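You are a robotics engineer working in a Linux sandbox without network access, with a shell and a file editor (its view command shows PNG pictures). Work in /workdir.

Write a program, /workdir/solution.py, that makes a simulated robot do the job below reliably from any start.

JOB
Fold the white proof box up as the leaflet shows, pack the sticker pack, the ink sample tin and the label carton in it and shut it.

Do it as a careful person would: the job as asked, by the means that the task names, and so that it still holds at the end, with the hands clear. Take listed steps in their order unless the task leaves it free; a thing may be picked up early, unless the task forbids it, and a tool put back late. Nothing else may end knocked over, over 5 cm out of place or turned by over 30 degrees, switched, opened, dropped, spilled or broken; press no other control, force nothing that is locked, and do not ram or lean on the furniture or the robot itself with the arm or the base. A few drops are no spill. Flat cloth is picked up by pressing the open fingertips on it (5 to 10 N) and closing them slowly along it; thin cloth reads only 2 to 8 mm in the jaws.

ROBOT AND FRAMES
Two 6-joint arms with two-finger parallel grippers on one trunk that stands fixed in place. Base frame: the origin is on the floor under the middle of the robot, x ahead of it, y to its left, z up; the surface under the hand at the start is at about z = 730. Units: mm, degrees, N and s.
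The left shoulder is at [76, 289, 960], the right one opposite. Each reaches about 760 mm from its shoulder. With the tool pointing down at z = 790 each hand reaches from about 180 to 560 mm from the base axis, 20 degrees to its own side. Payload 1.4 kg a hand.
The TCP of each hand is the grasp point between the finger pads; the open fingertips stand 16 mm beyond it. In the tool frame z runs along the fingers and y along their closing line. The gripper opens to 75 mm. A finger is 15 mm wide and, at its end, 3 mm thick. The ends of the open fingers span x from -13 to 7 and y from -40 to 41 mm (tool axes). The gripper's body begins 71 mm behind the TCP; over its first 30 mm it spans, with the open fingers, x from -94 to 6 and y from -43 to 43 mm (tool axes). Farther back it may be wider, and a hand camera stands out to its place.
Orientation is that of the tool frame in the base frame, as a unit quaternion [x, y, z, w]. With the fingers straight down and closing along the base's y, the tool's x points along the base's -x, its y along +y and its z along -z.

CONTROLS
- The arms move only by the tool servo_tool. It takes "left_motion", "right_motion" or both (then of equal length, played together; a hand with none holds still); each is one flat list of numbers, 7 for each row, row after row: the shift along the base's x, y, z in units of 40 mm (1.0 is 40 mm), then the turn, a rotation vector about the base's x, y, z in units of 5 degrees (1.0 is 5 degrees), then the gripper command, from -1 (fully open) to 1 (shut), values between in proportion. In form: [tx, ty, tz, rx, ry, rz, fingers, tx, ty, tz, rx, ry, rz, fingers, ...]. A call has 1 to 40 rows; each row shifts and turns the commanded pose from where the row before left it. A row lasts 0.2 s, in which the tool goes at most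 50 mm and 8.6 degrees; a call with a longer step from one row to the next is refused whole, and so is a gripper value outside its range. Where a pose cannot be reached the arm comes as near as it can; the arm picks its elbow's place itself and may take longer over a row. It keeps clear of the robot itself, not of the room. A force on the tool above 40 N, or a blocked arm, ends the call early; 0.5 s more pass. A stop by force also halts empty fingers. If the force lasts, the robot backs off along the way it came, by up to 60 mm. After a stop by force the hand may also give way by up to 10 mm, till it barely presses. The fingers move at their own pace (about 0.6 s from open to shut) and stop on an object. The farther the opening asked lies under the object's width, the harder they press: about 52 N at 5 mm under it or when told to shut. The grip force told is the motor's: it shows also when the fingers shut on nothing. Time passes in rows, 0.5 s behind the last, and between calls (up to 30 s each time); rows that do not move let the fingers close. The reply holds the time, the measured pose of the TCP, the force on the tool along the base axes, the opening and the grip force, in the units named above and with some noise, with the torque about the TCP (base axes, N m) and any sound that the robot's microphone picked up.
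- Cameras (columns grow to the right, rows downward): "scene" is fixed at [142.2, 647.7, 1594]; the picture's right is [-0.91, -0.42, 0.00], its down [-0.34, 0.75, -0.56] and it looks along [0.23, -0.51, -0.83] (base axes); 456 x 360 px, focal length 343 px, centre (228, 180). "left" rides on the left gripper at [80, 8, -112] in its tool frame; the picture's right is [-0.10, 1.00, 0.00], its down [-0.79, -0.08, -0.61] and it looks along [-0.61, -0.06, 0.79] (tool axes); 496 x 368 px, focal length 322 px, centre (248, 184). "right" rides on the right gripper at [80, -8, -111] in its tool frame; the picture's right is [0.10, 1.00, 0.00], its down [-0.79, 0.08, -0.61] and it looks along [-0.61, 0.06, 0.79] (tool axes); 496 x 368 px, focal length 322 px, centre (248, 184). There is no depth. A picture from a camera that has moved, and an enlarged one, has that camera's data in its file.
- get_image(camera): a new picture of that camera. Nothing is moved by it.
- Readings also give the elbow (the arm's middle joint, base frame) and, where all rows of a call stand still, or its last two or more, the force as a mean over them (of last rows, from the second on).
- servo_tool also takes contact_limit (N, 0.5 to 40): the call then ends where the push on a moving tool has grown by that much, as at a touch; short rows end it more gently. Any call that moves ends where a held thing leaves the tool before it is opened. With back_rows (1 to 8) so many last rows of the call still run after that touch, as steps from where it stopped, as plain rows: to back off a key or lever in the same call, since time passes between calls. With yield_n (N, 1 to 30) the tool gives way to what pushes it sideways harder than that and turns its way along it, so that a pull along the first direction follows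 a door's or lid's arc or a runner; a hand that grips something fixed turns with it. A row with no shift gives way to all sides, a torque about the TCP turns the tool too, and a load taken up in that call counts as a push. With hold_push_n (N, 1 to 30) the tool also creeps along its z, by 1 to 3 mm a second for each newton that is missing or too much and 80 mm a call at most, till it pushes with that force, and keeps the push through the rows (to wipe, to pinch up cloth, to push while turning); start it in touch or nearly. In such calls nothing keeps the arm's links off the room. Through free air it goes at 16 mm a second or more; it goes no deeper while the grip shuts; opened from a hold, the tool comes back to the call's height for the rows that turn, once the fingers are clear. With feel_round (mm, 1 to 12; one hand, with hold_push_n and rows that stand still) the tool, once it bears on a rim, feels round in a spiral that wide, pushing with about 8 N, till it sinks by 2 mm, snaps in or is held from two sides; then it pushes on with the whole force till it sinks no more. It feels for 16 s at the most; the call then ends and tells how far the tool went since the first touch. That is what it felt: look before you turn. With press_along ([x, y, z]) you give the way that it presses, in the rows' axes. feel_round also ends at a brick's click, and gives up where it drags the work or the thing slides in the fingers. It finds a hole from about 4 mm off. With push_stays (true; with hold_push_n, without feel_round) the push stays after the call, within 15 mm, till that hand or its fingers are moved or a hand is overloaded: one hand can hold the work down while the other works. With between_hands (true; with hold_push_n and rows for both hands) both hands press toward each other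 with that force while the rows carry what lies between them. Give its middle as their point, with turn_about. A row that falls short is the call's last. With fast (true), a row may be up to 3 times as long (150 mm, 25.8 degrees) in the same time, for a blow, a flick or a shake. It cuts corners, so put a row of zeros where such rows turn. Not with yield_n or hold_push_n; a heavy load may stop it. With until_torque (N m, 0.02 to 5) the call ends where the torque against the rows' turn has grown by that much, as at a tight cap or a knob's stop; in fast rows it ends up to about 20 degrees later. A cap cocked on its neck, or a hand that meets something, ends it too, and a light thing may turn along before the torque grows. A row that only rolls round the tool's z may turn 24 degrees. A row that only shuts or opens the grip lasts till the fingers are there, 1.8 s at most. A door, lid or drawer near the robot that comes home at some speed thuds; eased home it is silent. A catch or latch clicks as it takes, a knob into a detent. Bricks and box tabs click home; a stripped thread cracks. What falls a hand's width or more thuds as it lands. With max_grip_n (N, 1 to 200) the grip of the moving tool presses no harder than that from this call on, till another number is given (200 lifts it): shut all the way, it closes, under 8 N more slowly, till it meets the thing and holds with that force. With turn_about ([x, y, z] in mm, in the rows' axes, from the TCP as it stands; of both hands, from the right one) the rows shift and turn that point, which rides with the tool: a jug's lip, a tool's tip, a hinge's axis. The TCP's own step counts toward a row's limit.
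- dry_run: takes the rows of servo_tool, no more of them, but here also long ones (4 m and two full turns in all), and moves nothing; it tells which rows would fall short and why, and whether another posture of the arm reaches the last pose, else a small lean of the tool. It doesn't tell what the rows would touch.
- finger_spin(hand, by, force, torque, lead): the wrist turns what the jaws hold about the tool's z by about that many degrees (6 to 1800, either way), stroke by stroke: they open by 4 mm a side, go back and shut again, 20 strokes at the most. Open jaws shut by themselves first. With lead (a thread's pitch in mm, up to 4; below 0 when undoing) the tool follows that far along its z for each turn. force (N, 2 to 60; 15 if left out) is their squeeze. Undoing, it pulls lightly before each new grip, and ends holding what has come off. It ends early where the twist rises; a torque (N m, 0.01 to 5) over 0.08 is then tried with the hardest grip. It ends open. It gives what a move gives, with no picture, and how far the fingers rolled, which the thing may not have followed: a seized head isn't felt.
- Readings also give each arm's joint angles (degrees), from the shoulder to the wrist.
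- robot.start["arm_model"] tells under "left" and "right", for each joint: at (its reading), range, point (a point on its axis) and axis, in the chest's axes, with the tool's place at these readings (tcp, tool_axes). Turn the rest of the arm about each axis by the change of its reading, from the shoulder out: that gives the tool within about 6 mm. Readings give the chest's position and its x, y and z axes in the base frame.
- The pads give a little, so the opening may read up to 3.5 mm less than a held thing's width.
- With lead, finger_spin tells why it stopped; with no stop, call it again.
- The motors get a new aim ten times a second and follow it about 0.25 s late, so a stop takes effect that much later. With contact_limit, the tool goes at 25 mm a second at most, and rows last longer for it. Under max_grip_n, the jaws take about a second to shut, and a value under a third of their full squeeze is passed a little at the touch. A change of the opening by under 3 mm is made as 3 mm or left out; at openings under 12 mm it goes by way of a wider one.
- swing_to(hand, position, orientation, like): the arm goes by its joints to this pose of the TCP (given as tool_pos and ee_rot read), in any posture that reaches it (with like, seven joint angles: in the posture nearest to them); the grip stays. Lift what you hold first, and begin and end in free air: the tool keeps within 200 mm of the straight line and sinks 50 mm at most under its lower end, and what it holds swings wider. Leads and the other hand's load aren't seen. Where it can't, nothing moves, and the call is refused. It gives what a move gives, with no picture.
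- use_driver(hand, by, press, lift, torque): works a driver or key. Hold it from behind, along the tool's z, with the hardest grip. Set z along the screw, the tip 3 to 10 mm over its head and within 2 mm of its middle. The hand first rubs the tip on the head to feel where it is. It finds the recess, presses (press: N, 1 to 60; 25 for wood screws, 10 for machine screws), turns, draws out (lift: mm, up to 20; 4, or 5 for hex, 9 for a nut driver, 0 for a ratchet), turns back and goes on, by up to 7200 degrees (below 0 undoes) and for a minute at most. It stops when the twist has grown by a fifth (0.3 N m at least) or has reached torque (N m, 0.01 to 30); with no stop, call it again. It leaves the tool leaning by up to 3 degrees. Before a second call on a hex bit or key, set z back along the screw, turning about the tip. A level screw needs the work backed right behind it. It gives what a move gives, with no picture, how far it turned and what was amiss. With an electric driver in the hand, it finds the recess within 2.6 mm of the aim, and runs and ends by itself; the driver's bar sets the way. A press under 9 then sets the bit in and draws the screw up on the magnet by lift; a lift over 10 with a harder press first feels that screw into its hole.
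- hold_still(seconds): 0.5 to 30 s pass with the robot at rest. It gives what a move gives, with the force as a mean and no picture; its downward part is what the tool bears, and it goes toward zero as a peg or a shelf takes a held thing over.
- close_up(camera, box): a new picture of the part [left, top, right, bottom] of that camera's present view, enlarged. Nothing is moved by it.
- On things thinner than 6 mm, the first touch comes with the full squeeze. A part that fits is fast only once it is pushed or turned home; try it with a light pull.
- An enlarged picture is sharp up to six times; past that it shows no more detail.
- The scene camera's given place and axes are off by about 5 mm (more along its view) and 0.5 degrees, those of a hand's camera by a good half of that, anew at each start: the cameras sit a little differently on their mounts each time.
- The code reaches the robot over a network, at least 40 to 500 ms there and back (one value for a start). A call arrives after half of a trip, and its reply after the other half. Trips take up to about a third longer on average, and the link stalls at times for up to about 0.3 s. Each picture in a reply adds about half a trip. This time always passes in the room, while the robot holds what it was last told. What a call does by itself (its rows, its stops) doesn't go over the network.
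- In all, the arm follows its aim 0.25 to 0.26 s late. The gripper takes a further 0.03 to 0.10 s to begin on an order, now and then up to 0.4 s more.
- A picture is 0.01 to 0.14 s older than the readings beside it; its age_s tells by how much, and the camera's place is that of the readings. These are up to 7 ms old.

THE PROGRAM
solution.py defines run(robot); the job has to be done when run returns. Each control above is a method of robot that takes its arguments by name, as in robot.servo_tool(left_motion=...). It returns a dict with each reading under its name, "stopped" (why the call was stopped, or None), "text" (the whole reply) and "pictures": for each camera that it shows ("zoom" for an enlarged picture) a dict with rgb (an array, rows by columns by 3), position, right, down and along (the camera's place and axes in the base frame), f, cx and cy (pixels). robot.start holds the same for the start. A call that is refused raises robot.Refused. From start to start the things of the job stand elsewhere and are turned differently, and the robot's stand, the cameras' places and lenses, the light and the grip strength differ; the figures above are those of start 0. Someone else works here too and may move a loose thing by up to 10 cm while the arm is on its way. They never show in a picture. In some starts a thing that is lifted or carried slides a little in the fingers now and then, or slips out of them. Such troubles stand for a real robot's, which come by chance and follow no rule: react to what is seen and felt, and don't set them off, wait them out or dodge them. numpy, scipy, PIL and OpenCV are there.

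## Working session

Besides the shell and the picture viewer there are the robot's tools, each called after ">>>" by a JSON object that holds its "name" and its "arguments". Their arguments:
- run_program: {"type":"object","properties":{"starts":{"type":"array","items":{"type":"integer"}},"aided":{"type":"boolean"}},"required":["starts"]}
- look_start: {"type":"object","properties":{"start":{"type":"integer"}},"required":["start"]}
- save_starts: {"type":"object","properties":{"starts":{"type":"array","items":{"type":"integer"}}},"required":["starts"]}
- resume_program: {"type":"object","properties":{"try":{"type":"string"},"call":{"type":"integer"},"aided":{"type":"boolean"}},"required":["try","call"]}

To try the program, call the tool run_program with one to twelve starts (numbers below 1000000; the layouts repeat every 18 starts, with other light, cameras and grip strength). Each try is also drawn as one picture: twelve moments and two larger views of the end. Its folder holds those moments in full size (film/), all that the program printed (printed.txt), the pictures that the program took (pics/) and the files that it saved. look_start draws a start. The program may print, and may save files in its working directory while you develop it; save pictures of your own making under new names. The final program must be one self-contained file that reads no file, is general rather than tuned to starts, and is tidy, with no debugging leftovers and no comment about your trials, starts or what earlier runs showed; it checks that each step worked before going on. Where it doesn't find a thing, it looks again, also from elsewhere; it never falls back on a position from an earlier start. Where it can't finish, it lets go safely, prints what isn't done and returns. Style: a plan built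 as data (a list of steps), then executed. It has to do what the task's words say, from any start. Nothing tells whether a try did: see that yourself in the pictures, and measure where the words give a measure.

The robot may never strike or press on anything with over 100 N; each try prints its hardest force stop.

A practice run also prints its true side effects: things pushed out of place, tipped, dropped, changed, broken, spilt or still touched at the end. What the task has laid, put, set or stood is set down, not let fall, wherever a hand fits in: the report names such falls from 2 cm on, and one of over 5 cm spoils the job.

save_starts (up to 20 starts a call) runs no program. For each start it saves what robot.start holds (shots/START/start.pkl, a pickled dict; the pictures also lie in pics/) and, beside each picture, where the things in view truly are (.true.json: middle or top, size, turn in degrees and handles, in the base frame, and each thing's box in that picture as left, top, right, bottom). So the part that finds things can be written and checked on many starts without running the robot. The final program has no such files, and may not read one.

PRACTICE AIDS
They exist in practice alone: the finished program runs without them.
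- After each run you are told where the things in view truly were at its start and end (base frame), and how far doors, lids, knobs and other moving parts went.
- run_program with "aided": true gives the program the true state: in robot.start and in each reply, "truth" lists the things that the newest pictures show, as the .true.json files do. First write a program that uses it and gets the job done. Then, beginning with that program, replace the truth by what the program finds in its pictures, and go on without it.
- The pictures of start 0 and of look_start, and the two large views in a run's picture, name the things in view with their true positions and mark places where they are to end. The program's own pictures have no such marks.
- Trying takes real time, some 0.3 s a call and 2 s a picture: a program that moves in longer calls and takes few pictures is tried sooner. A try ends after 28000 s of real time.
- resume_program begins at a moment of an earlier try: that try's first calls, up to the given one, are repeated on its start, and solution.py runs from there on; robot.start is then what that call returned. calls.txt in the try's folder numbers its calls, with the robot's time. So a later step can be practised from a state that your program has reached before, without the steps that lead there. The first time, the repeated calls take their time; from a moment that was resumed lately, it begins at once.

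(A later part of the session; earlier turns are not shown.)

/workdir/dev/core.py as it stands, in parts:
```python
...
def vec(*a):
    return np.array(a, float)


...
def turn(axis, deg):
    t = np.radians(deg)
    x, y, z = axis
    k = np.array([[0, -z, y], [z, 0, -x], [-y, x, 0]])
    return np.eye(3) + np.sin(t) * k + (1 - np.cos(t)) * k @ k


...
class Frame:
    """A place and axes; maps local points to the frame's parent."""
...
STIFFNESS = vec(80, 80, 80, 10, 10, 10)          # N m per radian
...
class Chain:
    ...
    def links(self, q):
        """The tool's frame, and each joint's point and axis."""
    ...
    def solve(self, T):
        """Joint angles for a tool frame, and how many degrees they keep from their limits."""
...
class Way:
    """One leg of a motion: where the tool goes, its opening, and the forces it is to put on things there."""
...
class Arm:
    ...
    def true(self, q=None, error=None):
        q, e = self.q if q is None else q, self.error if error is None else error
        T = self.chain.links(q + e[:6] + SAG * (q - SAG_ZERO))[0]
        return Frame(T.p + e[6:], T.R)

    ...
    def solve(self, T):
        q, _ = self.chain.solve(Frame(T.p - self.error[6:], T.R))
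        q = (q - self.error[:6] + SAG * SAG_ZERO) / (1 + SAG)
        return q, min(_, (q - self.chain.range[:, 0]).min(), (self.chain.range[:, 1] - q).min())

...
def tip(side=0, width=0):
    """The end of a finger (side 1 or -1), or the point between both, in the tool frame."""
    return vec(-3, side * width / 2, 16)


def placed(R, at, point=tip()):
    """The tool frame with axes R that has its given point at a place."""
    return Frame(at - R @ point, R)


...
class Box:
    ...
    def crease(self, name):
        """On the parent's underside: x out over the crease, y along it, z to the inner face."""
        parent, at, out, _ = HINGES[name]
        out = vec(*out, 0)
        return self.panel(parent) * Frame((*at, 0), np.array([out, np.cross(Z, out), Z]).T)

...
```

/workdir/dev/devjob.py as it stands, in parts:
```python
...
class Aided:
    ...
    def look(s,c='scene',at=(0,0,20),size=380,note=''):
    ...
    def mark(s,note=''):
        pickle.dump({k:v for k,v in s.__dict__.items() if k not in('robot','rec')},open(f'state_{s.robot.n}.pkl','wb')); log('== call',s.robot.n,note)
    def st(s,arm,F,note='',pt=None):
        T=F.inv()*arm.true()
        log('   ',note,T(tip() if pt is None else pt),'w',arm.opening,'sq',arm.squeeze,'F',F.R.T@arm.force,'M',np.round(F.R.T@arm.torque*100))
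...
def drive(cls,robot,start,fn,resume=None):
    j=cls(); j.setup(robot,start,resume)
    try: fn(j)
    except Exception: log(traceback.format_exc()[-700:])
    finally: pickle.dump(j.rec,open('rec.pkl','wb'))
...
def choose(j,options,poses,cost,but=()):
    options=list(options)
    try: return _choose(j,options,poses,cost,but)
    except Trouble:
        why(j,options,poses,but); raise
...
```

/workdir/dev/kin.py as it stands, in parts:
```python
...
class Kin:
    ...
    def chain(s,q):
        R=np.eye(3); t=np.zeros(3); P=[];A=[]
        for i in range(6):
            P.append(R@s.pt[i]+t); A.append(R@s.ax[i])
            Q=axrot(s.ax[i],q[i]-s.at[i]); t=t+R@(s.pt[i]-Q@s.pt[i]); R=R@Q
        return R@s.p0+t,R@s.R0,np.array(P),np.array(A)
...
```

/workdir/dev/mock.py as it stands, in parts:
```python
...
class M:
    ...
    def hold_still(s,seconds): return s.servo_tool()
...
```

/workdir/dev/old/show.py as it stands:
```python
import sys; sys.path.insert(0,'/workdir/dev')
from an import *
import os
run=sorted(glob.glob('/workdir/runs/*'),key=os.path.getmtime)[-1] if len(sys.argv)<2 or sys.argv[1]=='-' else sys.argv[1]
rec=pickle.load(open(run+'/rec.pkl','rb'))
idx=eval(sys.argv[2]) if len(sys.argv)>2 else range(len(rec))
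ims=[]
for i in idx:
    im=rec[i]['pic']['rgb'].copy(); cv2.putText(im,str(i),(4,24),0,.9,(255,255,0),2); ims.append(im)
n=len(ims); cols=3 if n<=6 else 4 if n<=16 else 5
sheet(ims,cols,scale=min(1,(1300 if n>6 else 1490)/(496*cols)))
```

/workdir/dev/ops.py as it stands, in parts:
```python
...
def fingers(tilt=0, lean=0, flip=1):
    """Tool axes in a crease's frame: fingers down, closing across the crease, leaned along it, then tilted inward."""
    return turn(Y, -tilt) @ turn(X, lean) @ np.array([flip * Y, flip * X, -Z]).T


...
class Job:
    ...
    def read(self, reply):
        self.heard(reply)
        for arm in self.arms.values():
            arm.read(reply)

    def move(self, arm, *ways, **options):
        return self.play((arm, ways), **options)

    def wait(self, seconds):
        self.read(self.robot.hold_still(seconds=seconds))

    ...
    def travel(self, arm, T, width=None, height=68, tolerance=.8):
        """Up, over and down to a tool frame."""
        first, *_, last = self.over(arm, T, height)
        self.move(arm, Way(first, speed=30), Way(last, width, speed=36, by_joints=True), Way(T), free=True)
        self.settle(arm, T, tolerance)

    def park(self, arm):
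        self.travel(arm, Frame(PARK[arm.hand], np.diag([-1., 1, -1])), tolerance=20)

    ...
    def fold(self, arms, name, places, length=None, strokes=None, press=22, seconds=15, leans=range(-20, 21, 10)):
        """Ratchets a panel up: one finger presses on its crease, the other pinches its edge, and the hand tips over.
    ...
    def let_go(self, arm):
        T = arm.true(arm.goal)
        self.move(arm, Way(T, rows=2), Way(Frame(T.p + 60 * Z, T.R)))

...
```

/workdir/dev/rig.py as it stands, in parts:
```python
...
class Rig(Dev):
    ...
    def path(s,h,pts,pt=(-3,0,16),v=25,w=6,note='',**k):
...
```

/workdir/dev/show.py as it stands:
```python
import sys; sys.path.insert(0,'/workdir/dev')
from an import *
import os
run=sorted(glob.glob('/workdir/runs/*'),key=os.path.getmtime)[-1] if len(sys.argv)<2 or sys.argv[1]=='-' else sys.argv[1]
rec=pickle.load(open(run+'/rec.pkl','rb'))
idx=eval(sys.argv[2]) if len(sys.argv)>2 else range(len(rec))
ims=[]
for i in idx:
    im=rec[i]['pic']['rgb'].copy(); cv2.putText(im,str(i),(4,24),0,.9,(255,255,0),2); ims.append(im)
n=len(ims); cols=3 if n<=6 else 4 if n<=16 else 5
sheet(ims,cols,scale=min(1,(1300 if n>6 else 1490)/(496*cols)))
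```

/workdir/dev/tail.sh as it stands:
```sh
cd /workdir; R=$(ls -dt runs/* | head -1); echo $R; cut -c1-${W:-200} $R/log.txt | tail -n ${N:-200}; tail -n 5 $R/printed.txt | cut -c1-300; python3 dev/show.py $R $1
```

```bash
cd /workdir; cat > solution.py <<'E'
import sys
sys.path.insert(0,'/workdir/dev')
from devjob import *
def run(robot): drive(J,robot,13,go,('044_start13',55))
def go(j):
    L,R=j.arms['left'],j.arms['right']
    j.fold([L],'wall top',(-15,0,15),length=52.7,strokes=1); j.mark()
    j.fold([L],'wall top',(-15,0,15),length=52.7,strokes=1); j.mark()
E
python3 dev/mock.py 13 | grep -v dry
```

```text
   choose 12 left (-15, 0, -1, 46)
== call 87 
   choose 12 left (-15, 0, -1, 46)
== call 119 
```

>>> {"name": "resume_program", "arguments": {"try": "044_start13", "call": 55, "aided": true}}

```text
start 13: the program ran to its end; ended at 203 s after 24 calls; force stops 1, the hardest at 40 N; side effects: none; picture: runs/050_start13/film.png
truly, at the start (base frame, mm): white proof box middle [362.0, 59.0, 731.0], turned -11.0 degrees; sticker pack middle [306.0, -268.0, 749.0], turned -82.0 degrees; white proof box inside top [362.0, 61.0, 733.0], turned -11.0 degrees; ink sample tin middle [394.0, -265.0, 753.0], turned -85.0 degrees; label carton middle [483.0, -249.0, 752.0], turned -89.0 degrees; white proof box left side middle [247.0, 81.0, 731.0], turned to 0.0 degrees (shut 90.0, open 0.0); proofs board middle [398.0, -260.0, 737.0], turned -85.0 degrees; white proof box left front ear middle [226.0, -29.0, 731.0], turned to -0.0 degrees (shut 90.0, open 0.0); white proof box front wall middle [340.0, -51.0, 731.0], turned to -0.0 degrees (shut 90.0, open 0.0); white proof box inner wall middle [330.0, -106.0, 731.0],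 turned to -0.0 degrees (shut 90.0, open 0.0); white proof box wall top middle [335.0, -79.0, 731.0], turned to -0.0 degrees (shut 90.0, open 0.0); white proof box left back ear middle [269.0, 190.0, 731.0], turned to 0.0 degrees (shut 90.0, open 0.0); white proof box back wall middle [383.0, 169.0, 731.0], turned to -0.0 degrees (shut 90.0, open 0.0); white proof box right side middle [476.0, 37.0, 731.0], turned to 0.0 degrees (shut 90.0, open 0.0); white proof box right front ear middle [455.0, -74.0, 731.0], turned to -0.0 degrees (shut 90.0, open 0.0); white proof box right back ear middle [497.0, 146.0, 731.0], turned to 0.0 degrees (shut 90.0, open 0.0)
truly, at the end (base frame, mm): white proof box middle [390.0, 208.0, 732.0], turned -9.0 degrees; sticker pack middle [306.0, -268.0, 749.0], turned -82.0 degrees; ink sample tin middle [394.0, -265.0, 753.0], turned -85.0 degrees; label carton middle [483.0, -249.0, 752.0], turned -89.0 degrees; white proof box inner wall middle [365.0, 47.0, 747.0], turned to 37.0 degrees (shut 90.0, open 0.0); white proof box wall top middle [369.0, 69.0, 732.0], turned to 3.0 degrees (shut 90.0, open 0.0); white proof box front wall middle [373.0, 97.0, 732.0], turned to -1.0 degrees (shut 90.0, open 0.0); white proof box left front ear middle [277.0, 112.0, 757.0], turned to -0.1 degrees (shut 90.0, open 0.0); white proof box right front ear middle [467.0, 82.0, 757.0], turned to -1.1 degrees (shut 90.0, open 0.0); white proof box left side middle [294.0, 223.0, 756.0], turned to 77.0 degrees (shut 90.0, open 0.0); white proof box right side middle [484.0, 194.0, 757.0], turned to 81.6 degrees (shut 90.0, open 0.0); white proof box back wall middle [407.0, 318.0, 732.0], turned to 0.1 degrees (shut 90.0, open 0.0); proofs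 board middle [398.0, -260.0, 737.0], turned -85.0 degrees; box leaflet middle [733.0, 126.0, 863.0], turned -105.0 degrees; white proof box lid middle [423.0, 424.0, 731.0], turned to 0.1 degrees (shut 90.0, open 0.0); white proof box left lid wing middle [318.0, 443.0, 732.0], turned to 0.1 degrees (shut 90.0, open 0.0)
truly, parts that move: white proof box left side turns from 90 (shut) to 0 (open) degrees: 0 at the start, 0 to 130.9 on the way, 77 at the end; white proof box left front ear turns from 90 (shut) to 0 (open) degrees: -0 at the start, -0.1 to 0.1 on the way, -0.1 at the end; white proof box front wall turns from 90 (shut) to 0 (open) degrees: -0 at the start, -1.5 to 0.3 on the way, -1 at the end; white proof box inner wall turns from 90 (shut) to 0 (open) degrees: -0 at the start, -0 to 67.9 on the way, 37 at the end; white proof box wall top turns from 90 (shut) to 0 (open) degrees: -0 at the start, -0.1 to 14.7 on the way, 3 at the end; white proof box left back ear turns from 90 (shut) to 0 (open) degrees: 0 at the start, 0 to 0.1 on the way, 0.1 at the end; white proof box back wall turns from 90 (shut) to 0 (open) degrees: -0 at the start, -0.1 to 0.2 on the way, 0.1 at the end; white proof box right side turns from 90 (shut) to 0 (open) degrees: 0 at the start, 0 to 137.5 on the way, 81.6 at the end
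```

```bash
cd /workdir; W=170 sh dev/tail.sh | grep -v -e zoom -e "dry every"
```

```text
runs/050_start13
   choose 12 left (-15, 0, -1, 46)
    pinch [ -7.2 -16.   -2.4] w 60.2 sq 13.6 F [ 4.7  0.7 25.3] M [-8. 71. -6.]
    top [ -0.7 -14.7  -1.2] w 48.6 sq 10.2 F [ 5.5 -2.7 20.5] M [5. 9. 6.]
  pic0 top [389.4 201.7  -8.9] z 732.0 tilt 0 LS=77 RS=82 WT=12 IW=40 RFE=-1
  pic1 done [389.6 202.7  -8.9] z 732.0 tilt 0 LS=77 RS=82 WT=3 IW=18 RFE=-1
== call 68 
   choose 12 left (-15, 0, -1, 46)
    pinch [ -8.4 -17.9  -2.3] w 58.6 sq 8.4 F [ 2.3  0.6 25. ] M [-5. 31. -0.]
    top [  0.3 -16.7  -0.4] w 40.6 sq 9.0 F [ 3.1  1.9 20.2] M [ -3.  14. -12.]
  pic2 top [389.8 206.7  -8.8] z 732.0 tilt 0 LS=77 RS=82 WT=6 IW=68 RFE=-1
  pic3 done [390.1 207.9  -8.7] z 732.0 tilt 0 LS=77 RS=82 FW=-1 WT=3 IW=37 RFE=-1
== call 79 
```

```bash
cd /workdir; cat > solution.py <<'E'
import sys
sys.path.insert(0,'/workdir/dev')
from devjob import *
def run(robot): drive(J,robot,13,go,('049_start13',206))
def go(j):
    L,R=j.arms['left'],j.arms['right']
    R.extra*=0
    T=R.true(); j.move(R,Way(T,0,rows=2),max_grip_n=17); j.look('right')
    C=j.box.crease('front wall')
    T=C*placed(fingers(0,20,-1),vec(-3.4,-35,12))
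    j.move(R,Way(T,0,push=[(tip(),-5*Z)],speed=6)); j.st(R,C,'down'); j.look('right')
    C=j.box.crease('front wall')
    def pose(arm, yaw, lean, tilt, z):
        return C * placed(turn(Y, -tilt) @ turn(X, lean) @ turn(Z, yaw) @ fingers(), vec(-4, 72, z))
    o = j.choose(product([L], (60, 90, 120, 240, 270, 300), (-20, -10), (10, 20)), lambda *o: [pose(*o, 70), pose(*o, 52)], lambda a, y, l, t: -.2 * (abs(l) + t))
    j.travel(L, pose(*o, 66), 0)
    j.move(L, Way(pose(*o, 55), speed=8)); j.mark()
    for force in (12, 24, 30, 35):
        j.move(L, Way(pose(*o, 53), push=[(tip(), -force * Z)]))
        j.wait(3); j.st(L, C, f'press {force}'); j.st(R,C,'R'); j.look('right')
    for w in (12,0,14,0,18,0):
        j.move(R,Way(T,w,push=[(tip(),-5*Z)],rows=5),max_grip_n=30); j.st(R,C,f'w {w}'); j.look('right')
    j.mark()
E
python3 dev/mock.py 13 | grep -v dry
```

```text
   choose 10.4 left (270, -20, 20)
== call 213 
== call 237 
```

>>> {"name": "resume_program", "arguments": {"try": "049_start13", "call": 206, "aided": true}}

```text
start 13: the program ran to its end; ended at 463 s after 35 calls; force stops 0; side effects: proof box is still touched; proof box front is still touched; proof box roll is still touched; proof box inner is still touched; picture: runs/051_start13/film.png
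truly, at the start (base frame, mm): white proof box middle [362.0, 59.0, 731.0], turned -11.0 degrees; sticker pack middle [306.0, -268.0, 749.0], turned -82.0 degrees; white proof box inside top [362.0, 61.0, 733.0], turned -11.0 degrees; ink sample tin middle [394.0, -265.0, 753.0], turned -85.0 degrees; label carton middle [483.0, -249.0, 752.0], turned -89.0 degrees; white proof box left side middle [247.0, 81.0, 731.0], turned to 0.0 degrees (shut 90.0, open 0.0); proofs board middle [398.0, -260.0, 737.0], turned -85.0 degrees; white proof box left front ear middle [226.0, -29.0, 731.0], turned to -0.0 degrees (shut 90.0, open 0.0); white proof box front wall middle [340.0, -51.0, 731.0], turned to -0.0 degrees (shut 90.0, open 0.0); white proof box inner wall middle [330.0, -106.0, 731.0], turned to -0.0 degrees (shut 90.0, open 0.0); white proof box wall top middle [335.0, -79.0, 731.0], turned to -0.0 degrees (shut 90.0, open 0.0); white proof box left back ear middle [269.0, 190.0, 731.0], turned to 0.0 degrees (shut 90.0, open 0.0); white proof box back wall middle [383.0, 169.0, 731.0], turned to -0.0 degrees (shut 90.0, open 0.0); white proof box right side middle [476.0, 37.0, 731.0], turned to 0.0 degrees (shut 90.0, open 0.0); white proof box right front ear middle [455.0, -74.0, 731.0], turned to -0.0 degrees (shut 90.0, open 0.0); white proof box right back ear middle [497.0, 146.0, 731.0], turned to 0.0 degrees (shut 90.0, open 0.0)
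truly, at the end (base frame, mm): white proof box middle [368.0, 178.0, 731.0], turned -8.0 degrees; sticker pack middle [306.0, -268.0, 749.0], turned -82.0 degrees; white proof box inside top [368.0, 179.0, 733.0], turned -8.0 degrees; ink sample tin middle [394.0, -265.0, 753.0], turned -85.0 degrees; label carton middle [483.0, -249.0, 752.0], turned -89.0 degrees; white proof box left front ear middle [295.0, 104.0, 757.0], turned to 89.9 degrees (shut 90.0, open 0.0); white proof box inner wall middle [357.0, 99.0, 757.0], turned to 89.1 degrees (shut 90.0, open 0.0); white proof box front wall middle [356.0, 92.0, 757.0], turned to 90.5 degrees (shut 90.0, open 0.0); white proof box right front ear middle [419.0, 87.0, 757.0], turned to 89.9 degrees (shut 90.0, open 0.0); white proof box wall top middle [357.0, 96.0, 781.0], turned to 91.5 degrees (shut 90.0, open 0.0); white proof box right side middle [459.0, 165.0, 757.0], turned to 89.4 degrees (shut 90.0, open 0.0); white proof box left side middle [277.0, 190.0, 757.0], turned to 89.4 degrees (shut 90.0, open 0.0); white proof box right back ear middle [444.0, 256.0, 757.0], turned to 81.0 degrees (shut 90.0, open 0.0); white proof box left back ear middle [317.0, 272.0, 757.0], turned to 83.6 degrees (shut 90.0, open 0.0); white proof box back wall middle [384.0, 288.0, 732.0], turned to -0.0 degrees (shut 90.0, open 0.0); box leaflet middle [733.0, 126.0, 863.0], turned -105.0 degrees
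truly, parts that move: white proof box left side turns from 90 (shut) to 0 (open) degrees: 0 at the start, 0 to 89.4 on the way, 89.4 at the end; white proof box left front ear turns from 90 (shut) to 0 (open) degrees: -0 at the start, -0 to 100.5 on the way, 89.9 at the end; white proof box front wall turns from 90 (shut) to 0 (open) degrees: -0 at the start, -0 to 92.6 on the way, 90.5 at the end; white proof box inner wall turns from 90 (shut) to 0 (open) degrees: -0 at the start, -0 to 122.6 on the way, 89.1 at the end; white proof box wall top turns from 90 (shut) to 0 (open) degrees: -0 at the start, -1.8 to 91.5 on the way, 91.5 at the end; white proof box left back ear turns from 90 (shut) to 0 (open) degrees: 0 at the start, 0 to 83.6 on the way, 83.6 at the end; white proof box back wall turns from 90 (shut) to 0 (open) degrees: -0 at the start, -0 to 4 on the way, -0 at the end; white proof box right side turns from 90 (shut) to 0 (open) degrees: 0 at the start, 0 to 89.4 on the way, 89.4 at the end
```

```bash
cd /workdir; W=150 sh dev/tail.sh | grep -v -e zoom -e "dry every"
```

```text
runs/051_start13
  pic0  [374. 184.  -8.] z 739.0 tilt 3 LS=88 RS=88 FW=90 WT=60 IW=120 BW=2 LID=1 LFE=90 RFE=90 LBE=84 RBE=81
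    down [  0.7 -31.2   5.2] w 9.0 sq 16.5 F [-5.2  2.7  3.5] M [-11.   9.  -7.]
  pic1  [371.  179.8  -9.2] z 731.0 tilt 0 LS=88 RS=88 FW=90 WT=60 IW=120 LFE=90 RFE=90 LBE=84 RBE=81
   dry left hand would fall short: row 8, 9, 10 (row 8: joint 4 at its end (1 is at the shoulder); short by 24.0 mm and 22.0 degrees; no clear posture
   choose 12 left (120, -10, 20)
== call 217 
    press 12 [-6.7 73.4 50.5] w 0.0 sq 40.6 F [ 0.9  3.7 12.5] M [-5. -8.  1.]
    R [ -2.4 -28.2   4.4] w 9.0 sq 16.8 F [-3.4  1.8  1.6] M [-11.   2.  -3.]
  pic2  [370. 179.  -9.] z 731.0 tilt 0 LS=88 RS=88 FW=90 WT=60 IW=119 LFE=90 RFE=90 LBE=84 RBE=81
    press 24 [-6.6 72.5 48.2] w 0.0 sq 40.3 F [ 1.3  2.6 23. ] M [ -5. -12.   6.]
    R [ -3.2 -27.9   5.2] w 9.0 sq 16.4 F [-3.5  2.2  2.6] M [-8.  6. -1.]
  pic3  [370. 179.  -9.] z 731.0 tilt 0 LS=88 RS=88 FW=90 WT=61 IW=119 LFE=90 RFE=90 LBE=84 RBE=81
    press 30 [-7.5 70.8 45.7] w 0.0 sq 40.2 F [ 0.6  0.3 27.4] M [ -7. -18.  12.]
    R [ -3.1 -27.9   5.2] w 9.0 sq 16.5 F [-3.4  1.4  2.1] M [-9.  8. -3.]
  pic4  [370. 179.  -9.] z 731.0 tilt 0 LS=88 RS=88 FW=90 WT=62 IW=117 LFE=90 RFE=90 LBE=84 RBE=81
    press 35 [-7.6 69.3 42.9] w 0.0 sq 39.8 F [-0.3  1.1 29.2] M [ -9. -25.   6.]
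    R [ -2.5 -28.2   4.8] w 9.0 sq 17.0 F [-3.4  1.8  2.9] M [-9. -1.  1.]
  pic5  [370. 179.  -9.] z 731.0 tilt 0 LS=88 RS=88 FW=90 WT=66 IW=114 LFE=90 RFE=90 LBE=84 RBE=81
  !! 230 heard: click, click
    w 12 [ -0.8 -28.1   4.4] w 12.2 sq 0.6 F [-1.   1.3  5.1] M [-7. -1. -3.]
  pic6  [370. 179.  -9.] z 731.0 tilt 0 LS=89 RS=89 FW=90 WT=88 IW=92 LFE=90 RFE=90 LBE=84 RBE=81
    w 0 [ -0.6 -28.2   4. ] w 8.6 sq 35.6 F [1.9 0.1 4.7] M [0. 5. 4.]
  pic7  [369. 179.  -9.] z 732.0 tilt 0 LS=89 RS=89 FW=90 WT=89 IW=91 LFE=90 RFE=90 LBE=84 RBE=81
    w 14 [  0.1 -27.7   4.8] w 13.8 sq 0.5 F [-3.   1.   5.3] M [-3. -7. -1.]
  pic8  [369. 179.  -9.] z 731.0 tilt 0 LS=89 RS=89 FW=90 WT=90 IW=90 LFE=90 RFE=90 LBE=84 RBE=81
    w 0 [ -0.5 -27.9   4. ] w 9.0 sq 33.8 F [-0.4  1.2  5.7] M [-10.   0.   6.]
  pic9  [369. 178.  -8.] z 731.0 tilt 0 LS=89 RS=89 FW=90 WT=90 IW=90 LFE=90 RFE=90 LBE=84 RBE=81
    w 18 [  3.1 -27.8   4.8] w 17.9 sq 0.1 F [-2.   1.   4.9] M [-3.  1.  3.]
  pic10  [369. 178.  -8.] z 731.0 tilt 0 LS=89 RS=89 FW=90 WT=91 IW=90 LFE=90 RFE=90 LBE=84 RBE=81
    w 0 [  0.8 -28.3   4.3] w 9.0 sq 33.2 F [2.4 0.2 3.5] M [ 1. 15.  9.]
  pic11  [368. 178.  -8.] z 731.0 tilt 0 LS=89 RS=89 FW=90 WT=92 IW=89 LFE=90 RFE=90 LBE=84 RBE=81
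== call 241 
```

```bash
cd /workdir; cat > solution.py <<'E'
import sys
sys.path.insert(0,'/workdir/dev')
from devjob import *
def run(robot): drive(J,robot,13,go,('051_start13',241))
def go(j):
    L,R=j.arms['left'],j.arms['right']
    j.let_go(L); j.park(L)
    T=R.true(R.goal); j.move(R,Way(T,24,rows=3),Way(Frame(T.p+70*Z,T.R))); j.look('right'); j.park(R); j.look(); j.mark()
    j.fold([L],'lid flap',(-30,0,30),seconds=30); j.mark()
    j.fold([L],'left lid wing',(-25,0,25),seconds=5); j.mark()
    j.fold([L],'right lid wing',(-25,0,25),seconds=90); j.park(L); j.look(at=(0,100,0),size=450); j.mark()
E
python3 - <<'E'
s=open('/workdir/dev/ops.py').read()
s=s.replace("""        self.read(self.robot.hold_still(seconds=seconds))""","""        while seconds > 0:
            self.read(self.robot.hold_still(seconds=min(seconds, 30)))
            seconds -= 30""")
open('/workdir/dev/ops.py','w').write(s)
E
python3 dev/mock.py 13 | grep -v dry
```

```text
== call 247 
   choose 12 left (30, 0, 1, 50)
== call 279 
   choose 10.1 left (25, -10, -1, 50)
== call 311 
   choose 12 left (0, 0, 1, 50)
== call 345 
```

>>> {"name": "resume_program", "arguments": {"try": "051_start13", "call": 241, "aided": true}}

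```text
start 13: the program ran to its end; ended at 640 s after 72 calls; force stops 1, the hardest at 43 N; side effects: none; picture: runs/052_start13/film.png
truly, at the start (base frame, mm): white proof box middle [362.0, 59.0, 731.0], turned -11.0 degrees; sticker pack middle [306.0, -268.0, 749.0], turned -82.0 degrees; white proof box inside top [362.0, 61.0, 733.0], turned -11.0 degrees; ink sample tin middle [394.0, -265.0, 753.0], turned -85.0 degrees; label carton middle [483.0, -249.0, 752.0], turned -89.0 degrees; white proof box left side middle [247.0, 81.0, 731.0], turned to 0.0 degrees (shut 90.0, open 0.0); proofs board middle [398.0, -260.0, 737.0], turned -85.0 degrees; white proof box left front ear middle [226.0, -29.0, 731.0], turned to -0.0 degrees (shut 90.0, open 0.0); white proof box front wall middle [340.0, -51.0, 731.0], turned to -0.0 degrees (shut 90.0, open 0.0); white proof box inner wall middle [330.0, -106.0, 731.0], turned to -0.0 degrees (shut 90.0, open 0.0); white proof box wall top middle [335.0, -79.0, 731.0], turned to -0.0 degrees (shut 90.0, open 0.0); white proof box left back ear middle [269.0, 190.0, 731.0], turned to 0.0 degrees (shut 90.0, open 0.0); white proof box back wall middle [383.0, 169.0, 731.0], turned to -0.0 degrees (shut 90.0, open 0.0); white proof box right side middle [476.0, 37.0, 731.0], turned to 0.0 degrees (shut 90.0, open 0.0); white proof box right front ear middle [455.0, -74.0, 731.0], turned to -0.0 degrees (shut 90.0, open 0.0); white proof box right back ear middle [497.0, 146.0, 731.0], turned to 0.0 degrees (shut 90.0, open 0.0)
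truly, at the end (base frame, mm): white proof box middle [374.0, 203.0, 732.0], turned 1.0 degrees; sticker pack middle [306.0, -268.0, 749.0], turned -82.0 degrees; white proof box inside top [374.0, 204.0, 733.0], turned 1.0 degrees; ink sample tin middle [394.0, -265.0, 753.0], turned -85.0 degrees; label carton middle [483.0, -249.0, 752.0], turned -89.0 degrees; white proof box lid flap middle [368.0, 505.0, 752.0], turned to 81.1 degrees (shut 90.0, open 0.0); white proof box left lid wing middle [263.0, 422.0, 732.0], turned to 0.0 degrees (shut 90.0, open 0.0); white proof box lid middle [370.0, 421.0, 731.0], turned to 0.0 degrees (shut 90.0, open 0.0); white proof box left back ear middle [308.0, 288.0, 757.0], turned to 83.5 degrees (shut 90.0, open 0.0); white proof box back wall middle [372.0, 314.0, 732.0], turned to -0.0 degrees (shut 90.0, open 0.0); white proof box right lid wing middle [476.0, 426.0, 735.0], turned to 11.6 degrees (shut 90.0, open 0.0); proofs board middle [398.0, -260.0, 737.0], turned -85.0 degrees; white proof box right back ear middle [436.0, 291.0, 757.0], turned to 80.9 degrees (shut 90.0, open 0.0); white proof box left side middle [282.0, 201.0, 757.0], turned to 89.4 degrees (shut 90.0, open 0.0); white proof box right side middle [466.0, 204.0, 757.0], turned to 89.4 degrees (shut 90.0, open 0.0); white proof box wall top middle [375.0, 119.0, 782.0], turned to 89.9 degrees (shut 90.0, open 0.0)
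truly, parts that move: white proof box left side turns from 90 (shut) to 0 (open) degrees: 0 at the start, 0 to 89.4 on the way, 89.4 at the end; white proof box left front ear turns from 90 (shut) to 0 (open) degrees: -0 at the start, -0 to 90 on the way, 89.6 at the end; white proof box front wall turns from 90 (shut) to 0 (open) degrees: -0 at the start, -0 to 90.5 on the way, 89.4 at the end; white proof box inner wall turns from 90 (shut) to 0 (open) degrees: -0 at the start, -0 to 119.6 on the way, 89.3 at the end; white proof box wall top turns from 90 (shut) to 0 (open) degrees: -0 at the start, -0 to 91.5 on the way, 89.9 at the end; white proof box left back ear turns from 90 (shut) to 0 (open) degrees: 0 at the start, 0 to 83.6 on the way, 83.5 at the end; white proof box back wall turns from 90 (shut) to 0 (open) degrees: -0 at the start, -0.1 to 2.3 on the way, -0 at the end; white proof box right side turns from 90 (shut) to 0 (open) degrees: 0 at the start, 0 to 89.4 on the way, 89.4 at the end
```

```bash
cd /workdir; W=190 sh dev/tail.sh | grep -v -e zoom -e "dry every" | sed 's/LS=89 RS=89 FW=90 WT=9. IW=[89]. //; s/LFE=90 RFE=90//'
```

```text
runs/052_start13
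  pic0  [368. 177.  -8.] z 731.0 tilt 0 LS=89 RS=89 FW=89 WT=90 IW=89  LBE=84 RBE=81
  pic1  [367.9 176.8  -7.9] z 731.0 tilt 0 LS=89 RS=89 FW=89? WT=90 IW=89? ? LBE=84 RBE=81
== call 248 
   choose 12 left (30, 0, 1, 50)
    pinch [-10.1  31.7  -2.7] w 48.0 sq 14.2 F [ 5.4 -0.9 27.8] M [15. 68.  1.]
    top [-4.6 31.9  1.1] w 37.1 sq 14.0 F [ 6.7  0.  19.5] M [-7. 13. 11.]
  pic2 top [367.  175.2  -8.2] z 732.0 tilt 0 LS=89 RS=89 FW=89? WT=90? IW=89 FL=55 LFE=90? RFE=90? LBE=84 RBE=81
    pinch [-2.5 32.8 -3. ] w 36.8 sq 14.6 F [ 5.7 -1.5 27.6] M [ 3. 58.  6.]
    top [-3.  33.9  0.3] w 34.9 sq 12.4 F [ 0.8  1.  22.9] M [-34.   7.  15.]
  pic3 top [367.9 177.8  -7.9] z 732.0 tilt 0 LS=89 RS=89 FW=89? WT=90? IW=89 FL=81 LFE=90? RFE=90? LBE=84 RBE=81
    pinch [-3.2 35.4 -2.9] w 29.1 sq 0.0 F [ 4.8 -1.7 27.7] M [16. 45. -1.]
    shut [-2.9 33.  -1.2] w 2.6 sq 29.0 F [ 3.9  0.3 20.8] M [-16.  15.  -4.]
    rolled 51 [ 1.  18.9  5.4] w 6.1 sq 34.3 F [ 0.1  0.7 14.6] M [-32. 196.  26.]
    waited [ 0.2 17.8  4.7] w 3.5 sq 28.1 F [-1.   0.9 13.9] M [-35. 143.  24.]
  pic4 top [357.2 181.3 -13.2] z 732.0 tilt 0 LS=89 RS=89 FW=89? WT=90? IW=89 FL=137 LFE=90? RFE=90? LBE=84 RBE=81
  pic5 done [373.  184.2  -8.2] z 732.0 tilt 0 LS=89 RS=89 FW=89? WT=90? IW=89 FL=81 LW=1 LFE=90? RFE=90? LBE=84 RBE=81
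== call 271 
   choose 8.5 left (25, -10, -1, 50)
    pinch [17.1 43.1 -2.2] w 31.0 sq 0.0 F [-2.  -3.2 19. ] M [ 4. 13. 18.]
    shut [19.5 43.1 -0.8] w 0.0 sq 39.7 F [ 0.6 -0.1 16.8] M [11. -0.  1.]
    rolled 54 [ 0.9 31.8  2.8] w 0.0 sq 40.2 F [5.1 0.5 6. ] M [ 7. -1. -2.]
    waited [ 0.3 32.1  3.1] w 0.0 sq 40.3 F [ 2.  -0.1  4.1] M [ 3. -3.  6.]
  pic6 top [369.9 184.2  -6.8] z 732.0 tilt 0 LS=89 RS=89 FW=89 WT=90 IW=89 FL=81? LFE=90? RFE=90? LBE=84 RBE=81
  pic7 done [369.9 184.2  -6.8] z 732.0 tilt 0 LS=89 RS=89 FW=89 WT=90 IW=89 FL=81? LFE=90? RFE=90? LBE=84 RBE=81
== call 284 
   choose 12 left (0, 0, 1, 50)
    pinch [-19.3  -1.5  -4.9] w 49.3 sq 9.6 F [ 6.9 -0.1 22.5] M [10. 56.  9.]
    top [-36.3  -9.4  -6. ] w 25.6 sq 0.1 F [2.7 1.3 7. ] M [ 6. -7. -6.]
  pic8 top [358.1 177.7  -4.5] z 732.0 tilt 0 LS=89 RS=89 FW=89? WT=90? IW=89 FL=81 RW=4 LFE=90? RFE=90? LBE=84 RBE=81
    pinch [-20.2  -6.5  -5. ] w 38.4 sq 9.0 F [ 4.  -0.  23.8] M [ 8. 32.  8.]
    top [-26.7  -6.2  -6.5] w 36.8 sq 9.4 F [ 1.5 -0.2 10.3] M [13. 24. -4.]
  pic9 top [359.1 181.5  -5. ] z 732.0 tilt 0 LS=89 RS=89 FW=89? WT=90? IW=89 FL=81 RW=55 LFE=90? RFE=90? LBE=84 RBE=81
    pinch [-17.6  -6.5  -4.9] w 34.9 sq 15.1 F [ 2.6 -0.9 23.7] M [11.  2.  3.]
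  !! 301 stopped in row 12 (left hand): the arm was blocked (hand on something outside); the commanded pose is now the measured one
    top [-10.9  -4.7   8.1] w 29.1 sq 0.0 F [-0.1 -0.1  0.3] M [ 8. -6. -3.]
  pic10 top [358.9 183.   -5.8] z 732.0 tilt 0 LS=89 RS=89 FW=89? WT=90? IW=89 FL=81 RW=28 LFE=90? RFE=90? LBE=84 RBE=81
  !! 303 stopped in row 8 (left hand): the force on the tool passed its limit at 43 N (the readings are from after the stop); the commanded pose is now the measured one
  !! 304 stopped in row 12 (left hand): the arm was blocked (hand on something outside); the commanded pose is now the measured one
  !! 305 stopped in row 7 (left hand): the arm was blocked (hand on something outside); the commanded pose is now the measured one
  !! 306 stopped in row 6 (left hand): the arm was blocked (hand on something outside); the commanded pose is now the measured one
  !! 307 stopped in row 7 (left hand): the arm was blocked (hand on something outside); the commanded pose is now the measured one
  pic11 done [381.1 198.7  -4.5] z 732.0 tilt 0 LS=89 RS=89 FW=89? WT=90? IW=89 FL=81 RW=2 LFE=90? RFE=90? LBE=84 RBE=81
  pic12  [374.  202.8   1.1] z 732.0 tilt 0 LS=89 RS=89 FW=89? WT=90 IW=89? FL=81 RW=12 LFE=90? RFE=90? LBE=84 RBE=81
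== call 313 
```

```bash
cd /workdir; python3 dev/show.py - "range(1,13)"
```

```text
(no output)
```

View /tmp/m.png

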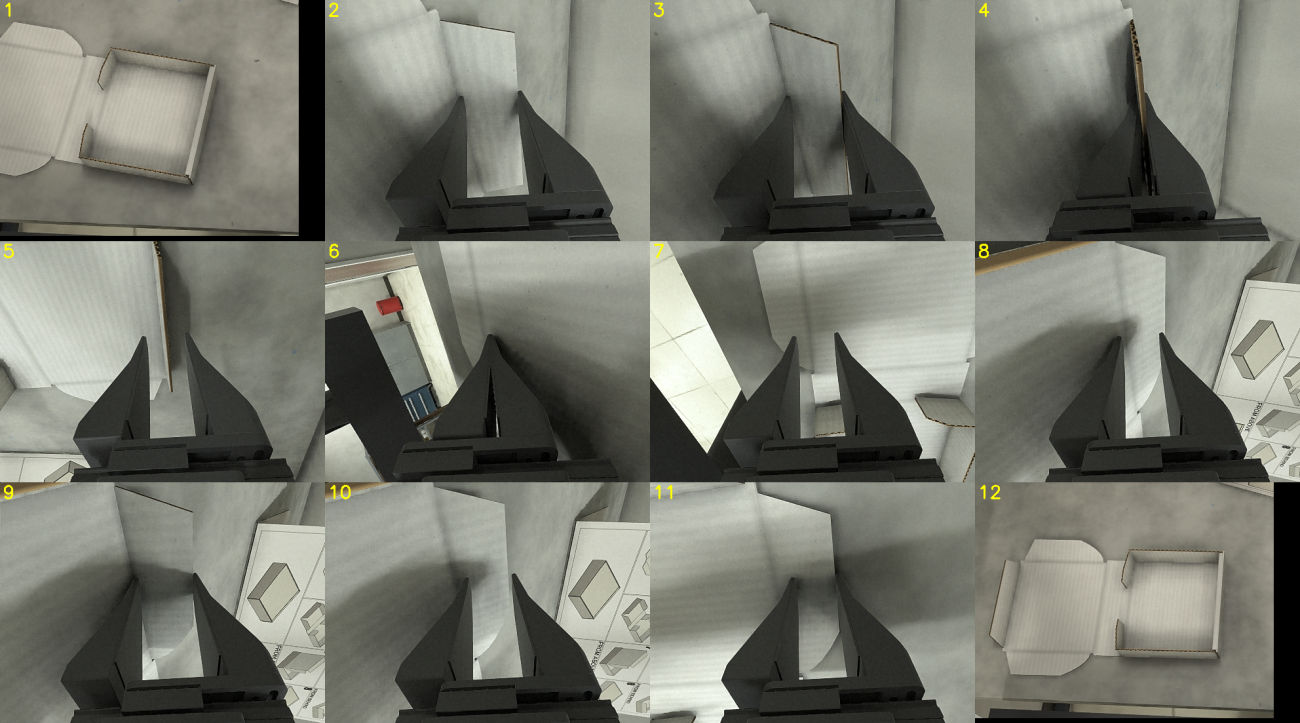

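```bash
cd /workdir; grep -E "^(29[89]|30[0-7]) " runs/052_start13/calls.txt | cut -c1-260 | head -12; cat > /tmp/g.py <<'E'
import sys,pickle; sys.path.insert(0,'/workdir/dev')
from core import *
np.set_printoptions(precision=1,suppress=True,linewidth=200)
rec=pickle.load(open('runs/052_start13/rec.pkl','rb'))
for i in (2,3,4,6,7,8,9,10,11): print(i,rec[i]['q']['left'])
E
python3 /tmp/g.py
```

```text
298 612.8 s get_image
299 615.9 s servo_tool
300 617.7 s servo_tool
301 621.2 s servo_tool
302 621.3 s get_image
303 623.5 s servo_tool
304 626.5 s servo_tool
305 628.5 s servo_tool
306 630.2 s servo_tool
307 632.2 s servo_tool
2 [ -6.6  44.1 121.   -2.5 139.  -24.3]
3 [ -6.5  44.7 120.8  -2.5 139.5 -24.4]
4 [ -5.   46.4 120.2  -5.7 138.6 -24.9]
6 [ -2.3  67.4  80.9  83.9 104.6 -98.3]
7 [  -9.4    8.7  134.5   35.1   97.6 -107. ]
8 [ -16.9   37.5  147.   -49.4   72.  -103.6]
9 [ -16.1   38.7  145.3  -51.2   72.9 -103.7]
10 [ -16.1   38.9  145.1  -54.8   71.8 -104.7]
11 [  -7.4   54.6   80.6   43.7   97.8 -103. ]
```

```bash
cd /workdir; cat > /tmp/g.py <<'E'
import sys,pickle,os; sys.path.insert(0,'/workdir/dev'); os.chdir('/tmp')
from devjob import *
d=pickle.load(open('/workdir/runs/052_start13/state_271.pkl','rb'))
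L=d['arms']['left']; b=d['box']
def lead(arm,T,push,twist=np.zeros(3)):
    q=arm.solve(T)[0]; w=np.r_[0,0,0,twist*1000.]
    for at,f in push: w=w+np.r_[f,np.cross(T.R@at,f)]
    T_,P,A=arm.chain.links(q)
    load=np.degrees((np.cross(A,T_.p-P)@w[:3]+A@w[3:])/1000/STIFFNESS)
    return q,load,np.linalg.norm(np.radians(load)@np.cross(A,T_.p-P))
for name,along,lean,flip in (('left lid wing',25,-10,-1),('left lid wing',0,0,1),('right lid wing',0,0,1),('right lid wing',0,0,-1),('right side',0,0,1),('left side',0,0,1),('lid flap',30,0,1)):
    C=b.crease(name); w=48
    for t in (0,25,46):
        T=C*placed(fingers(t,lean,flip),vec(0,along,2),tip(-flip,w))
        q,load,l=lead(L,T,[(tip(-flip,w),-26*Z-2.7*C.R[:,0]),(tip(flip,w),4*Z)])
        print(name,flip,t,q,load,round(l))
E
python3 /tmp/g.py
```

```text
left lid wing -1 0 [  -9.8   19.7  148.7    7.    98.4 -107.7] [ 0.3  3.7  1.8  4.3 -7.9 -1.1] 58
left lid wing -1 25 [  -5.2   36.   121.9   43.2  104.4 -102. ] [ 0.3  3.6  0.7 -9.9 -9.3 -3.2] 52
left lid wing -1 46 [ -3.1  54.5  97.7  71.  107.  -97.6] [  0.3   3.4  -0.2 -20.   -7.6  -4.5] 90
left lid wing 1 0 [-36.3  28.3 128.6  21.7  88.9  46.1] [ 0.3  4.1  1.8 -2.7  5.   0.5] 34
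left lid wing 1 25 [-27.3  43.3 103.8  52.6 103.1  57.8] [  0.3   4.1   0.9 -13.7  -0.6   2.7] 57
left lid wing 1 46 [-22.4  62.2  77.6  81.  110.4  68.3] [  0.3   4.    0.1 -23.   -2.9   4.1] 107
right lid wing 1 0 [  -7.8   53.7   79.6   45.1   89.  -105.4] [-0.3  7.   4.   2.1 -4.9  0.8] 97
right lid wing 1 25 [ -11.2   37.7  115.3    1.1   80.9 -107.1] [-0.3  7.1  4.9 15.6 -1.2  2.9] 164
right lid wing 1 46 [ -14.8   37.9  135.9  -40.    72.6 -105.8] [-0.3  7.   4.9 24.6  1.7  4.3] 204
right lid wing -1 0 [-17.3  60.2  66.5  51.6  88.9  65.1] [-0.3  7.   3.7 -1.4  4.5 -0.8] 85
right lid wing -1 25 [-22.1  43.2 104.1   8.7  76.6  62.7] [-0.3  7.   4.4 10.2  8.2 -2.9] 134
right lid wing -1 46 [-27.   41.6 124.5 -28.8  64.5  64.6] [-0.3  6.8  4.4 17.5  9.6 -4.3] 156
right side 1 0 [ 22.2  53.6  79.6  45.1  89.  -75.5] [ 0.1  6.7  3.6 -0.5 -4.3  0.7] 82
right side 1 25 [ 25.2  37.5 115.8   0.6  95.9 -74.1] [ 0.1  6.7  4.5 12.6 -6.1  2.8] 141
right side 1 46 [ 28.2  37.8 136.6 -41.3 103.  -75.2] [ 0.1  6.6  4.4 21.5 -6.3  4.2] 173
left side 1 0 [ 15.4  15.4 150.8  12.5  88.9  97.7] [-0.1  3.2  1.6  1.6  5.4  0.6] 39
left side 1 25 [ 13.4  34.  123.   47.   86.8  95.3] [ -0.1   3.2   0.4 -12.6   5.5   2.7] 53
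left side 1 46 [12.6 53.4 98.5 73.4 86.  93.6] [ -0.1   3.1  -0.5 -22.6   4.2   4.1] 102
lid flap 1 0 [-29.5  48.   90.8  39.6  89.  -37.1] [ 0.6  5.9  3.  -3.3 -1.7  0.5] 58
lid flap 1 25 [-19.9  39.5 110.3  15.9 110.7 -29.9] [ 0.6  5.8  3.3  3.  -9.3  2.7] 86
lid flap 1 46 [-11.4  40.9 120.   -2.2 131.5 -26.6] [  0.6   5.5   2.9   4.9 -15.1   4.1] 95
```

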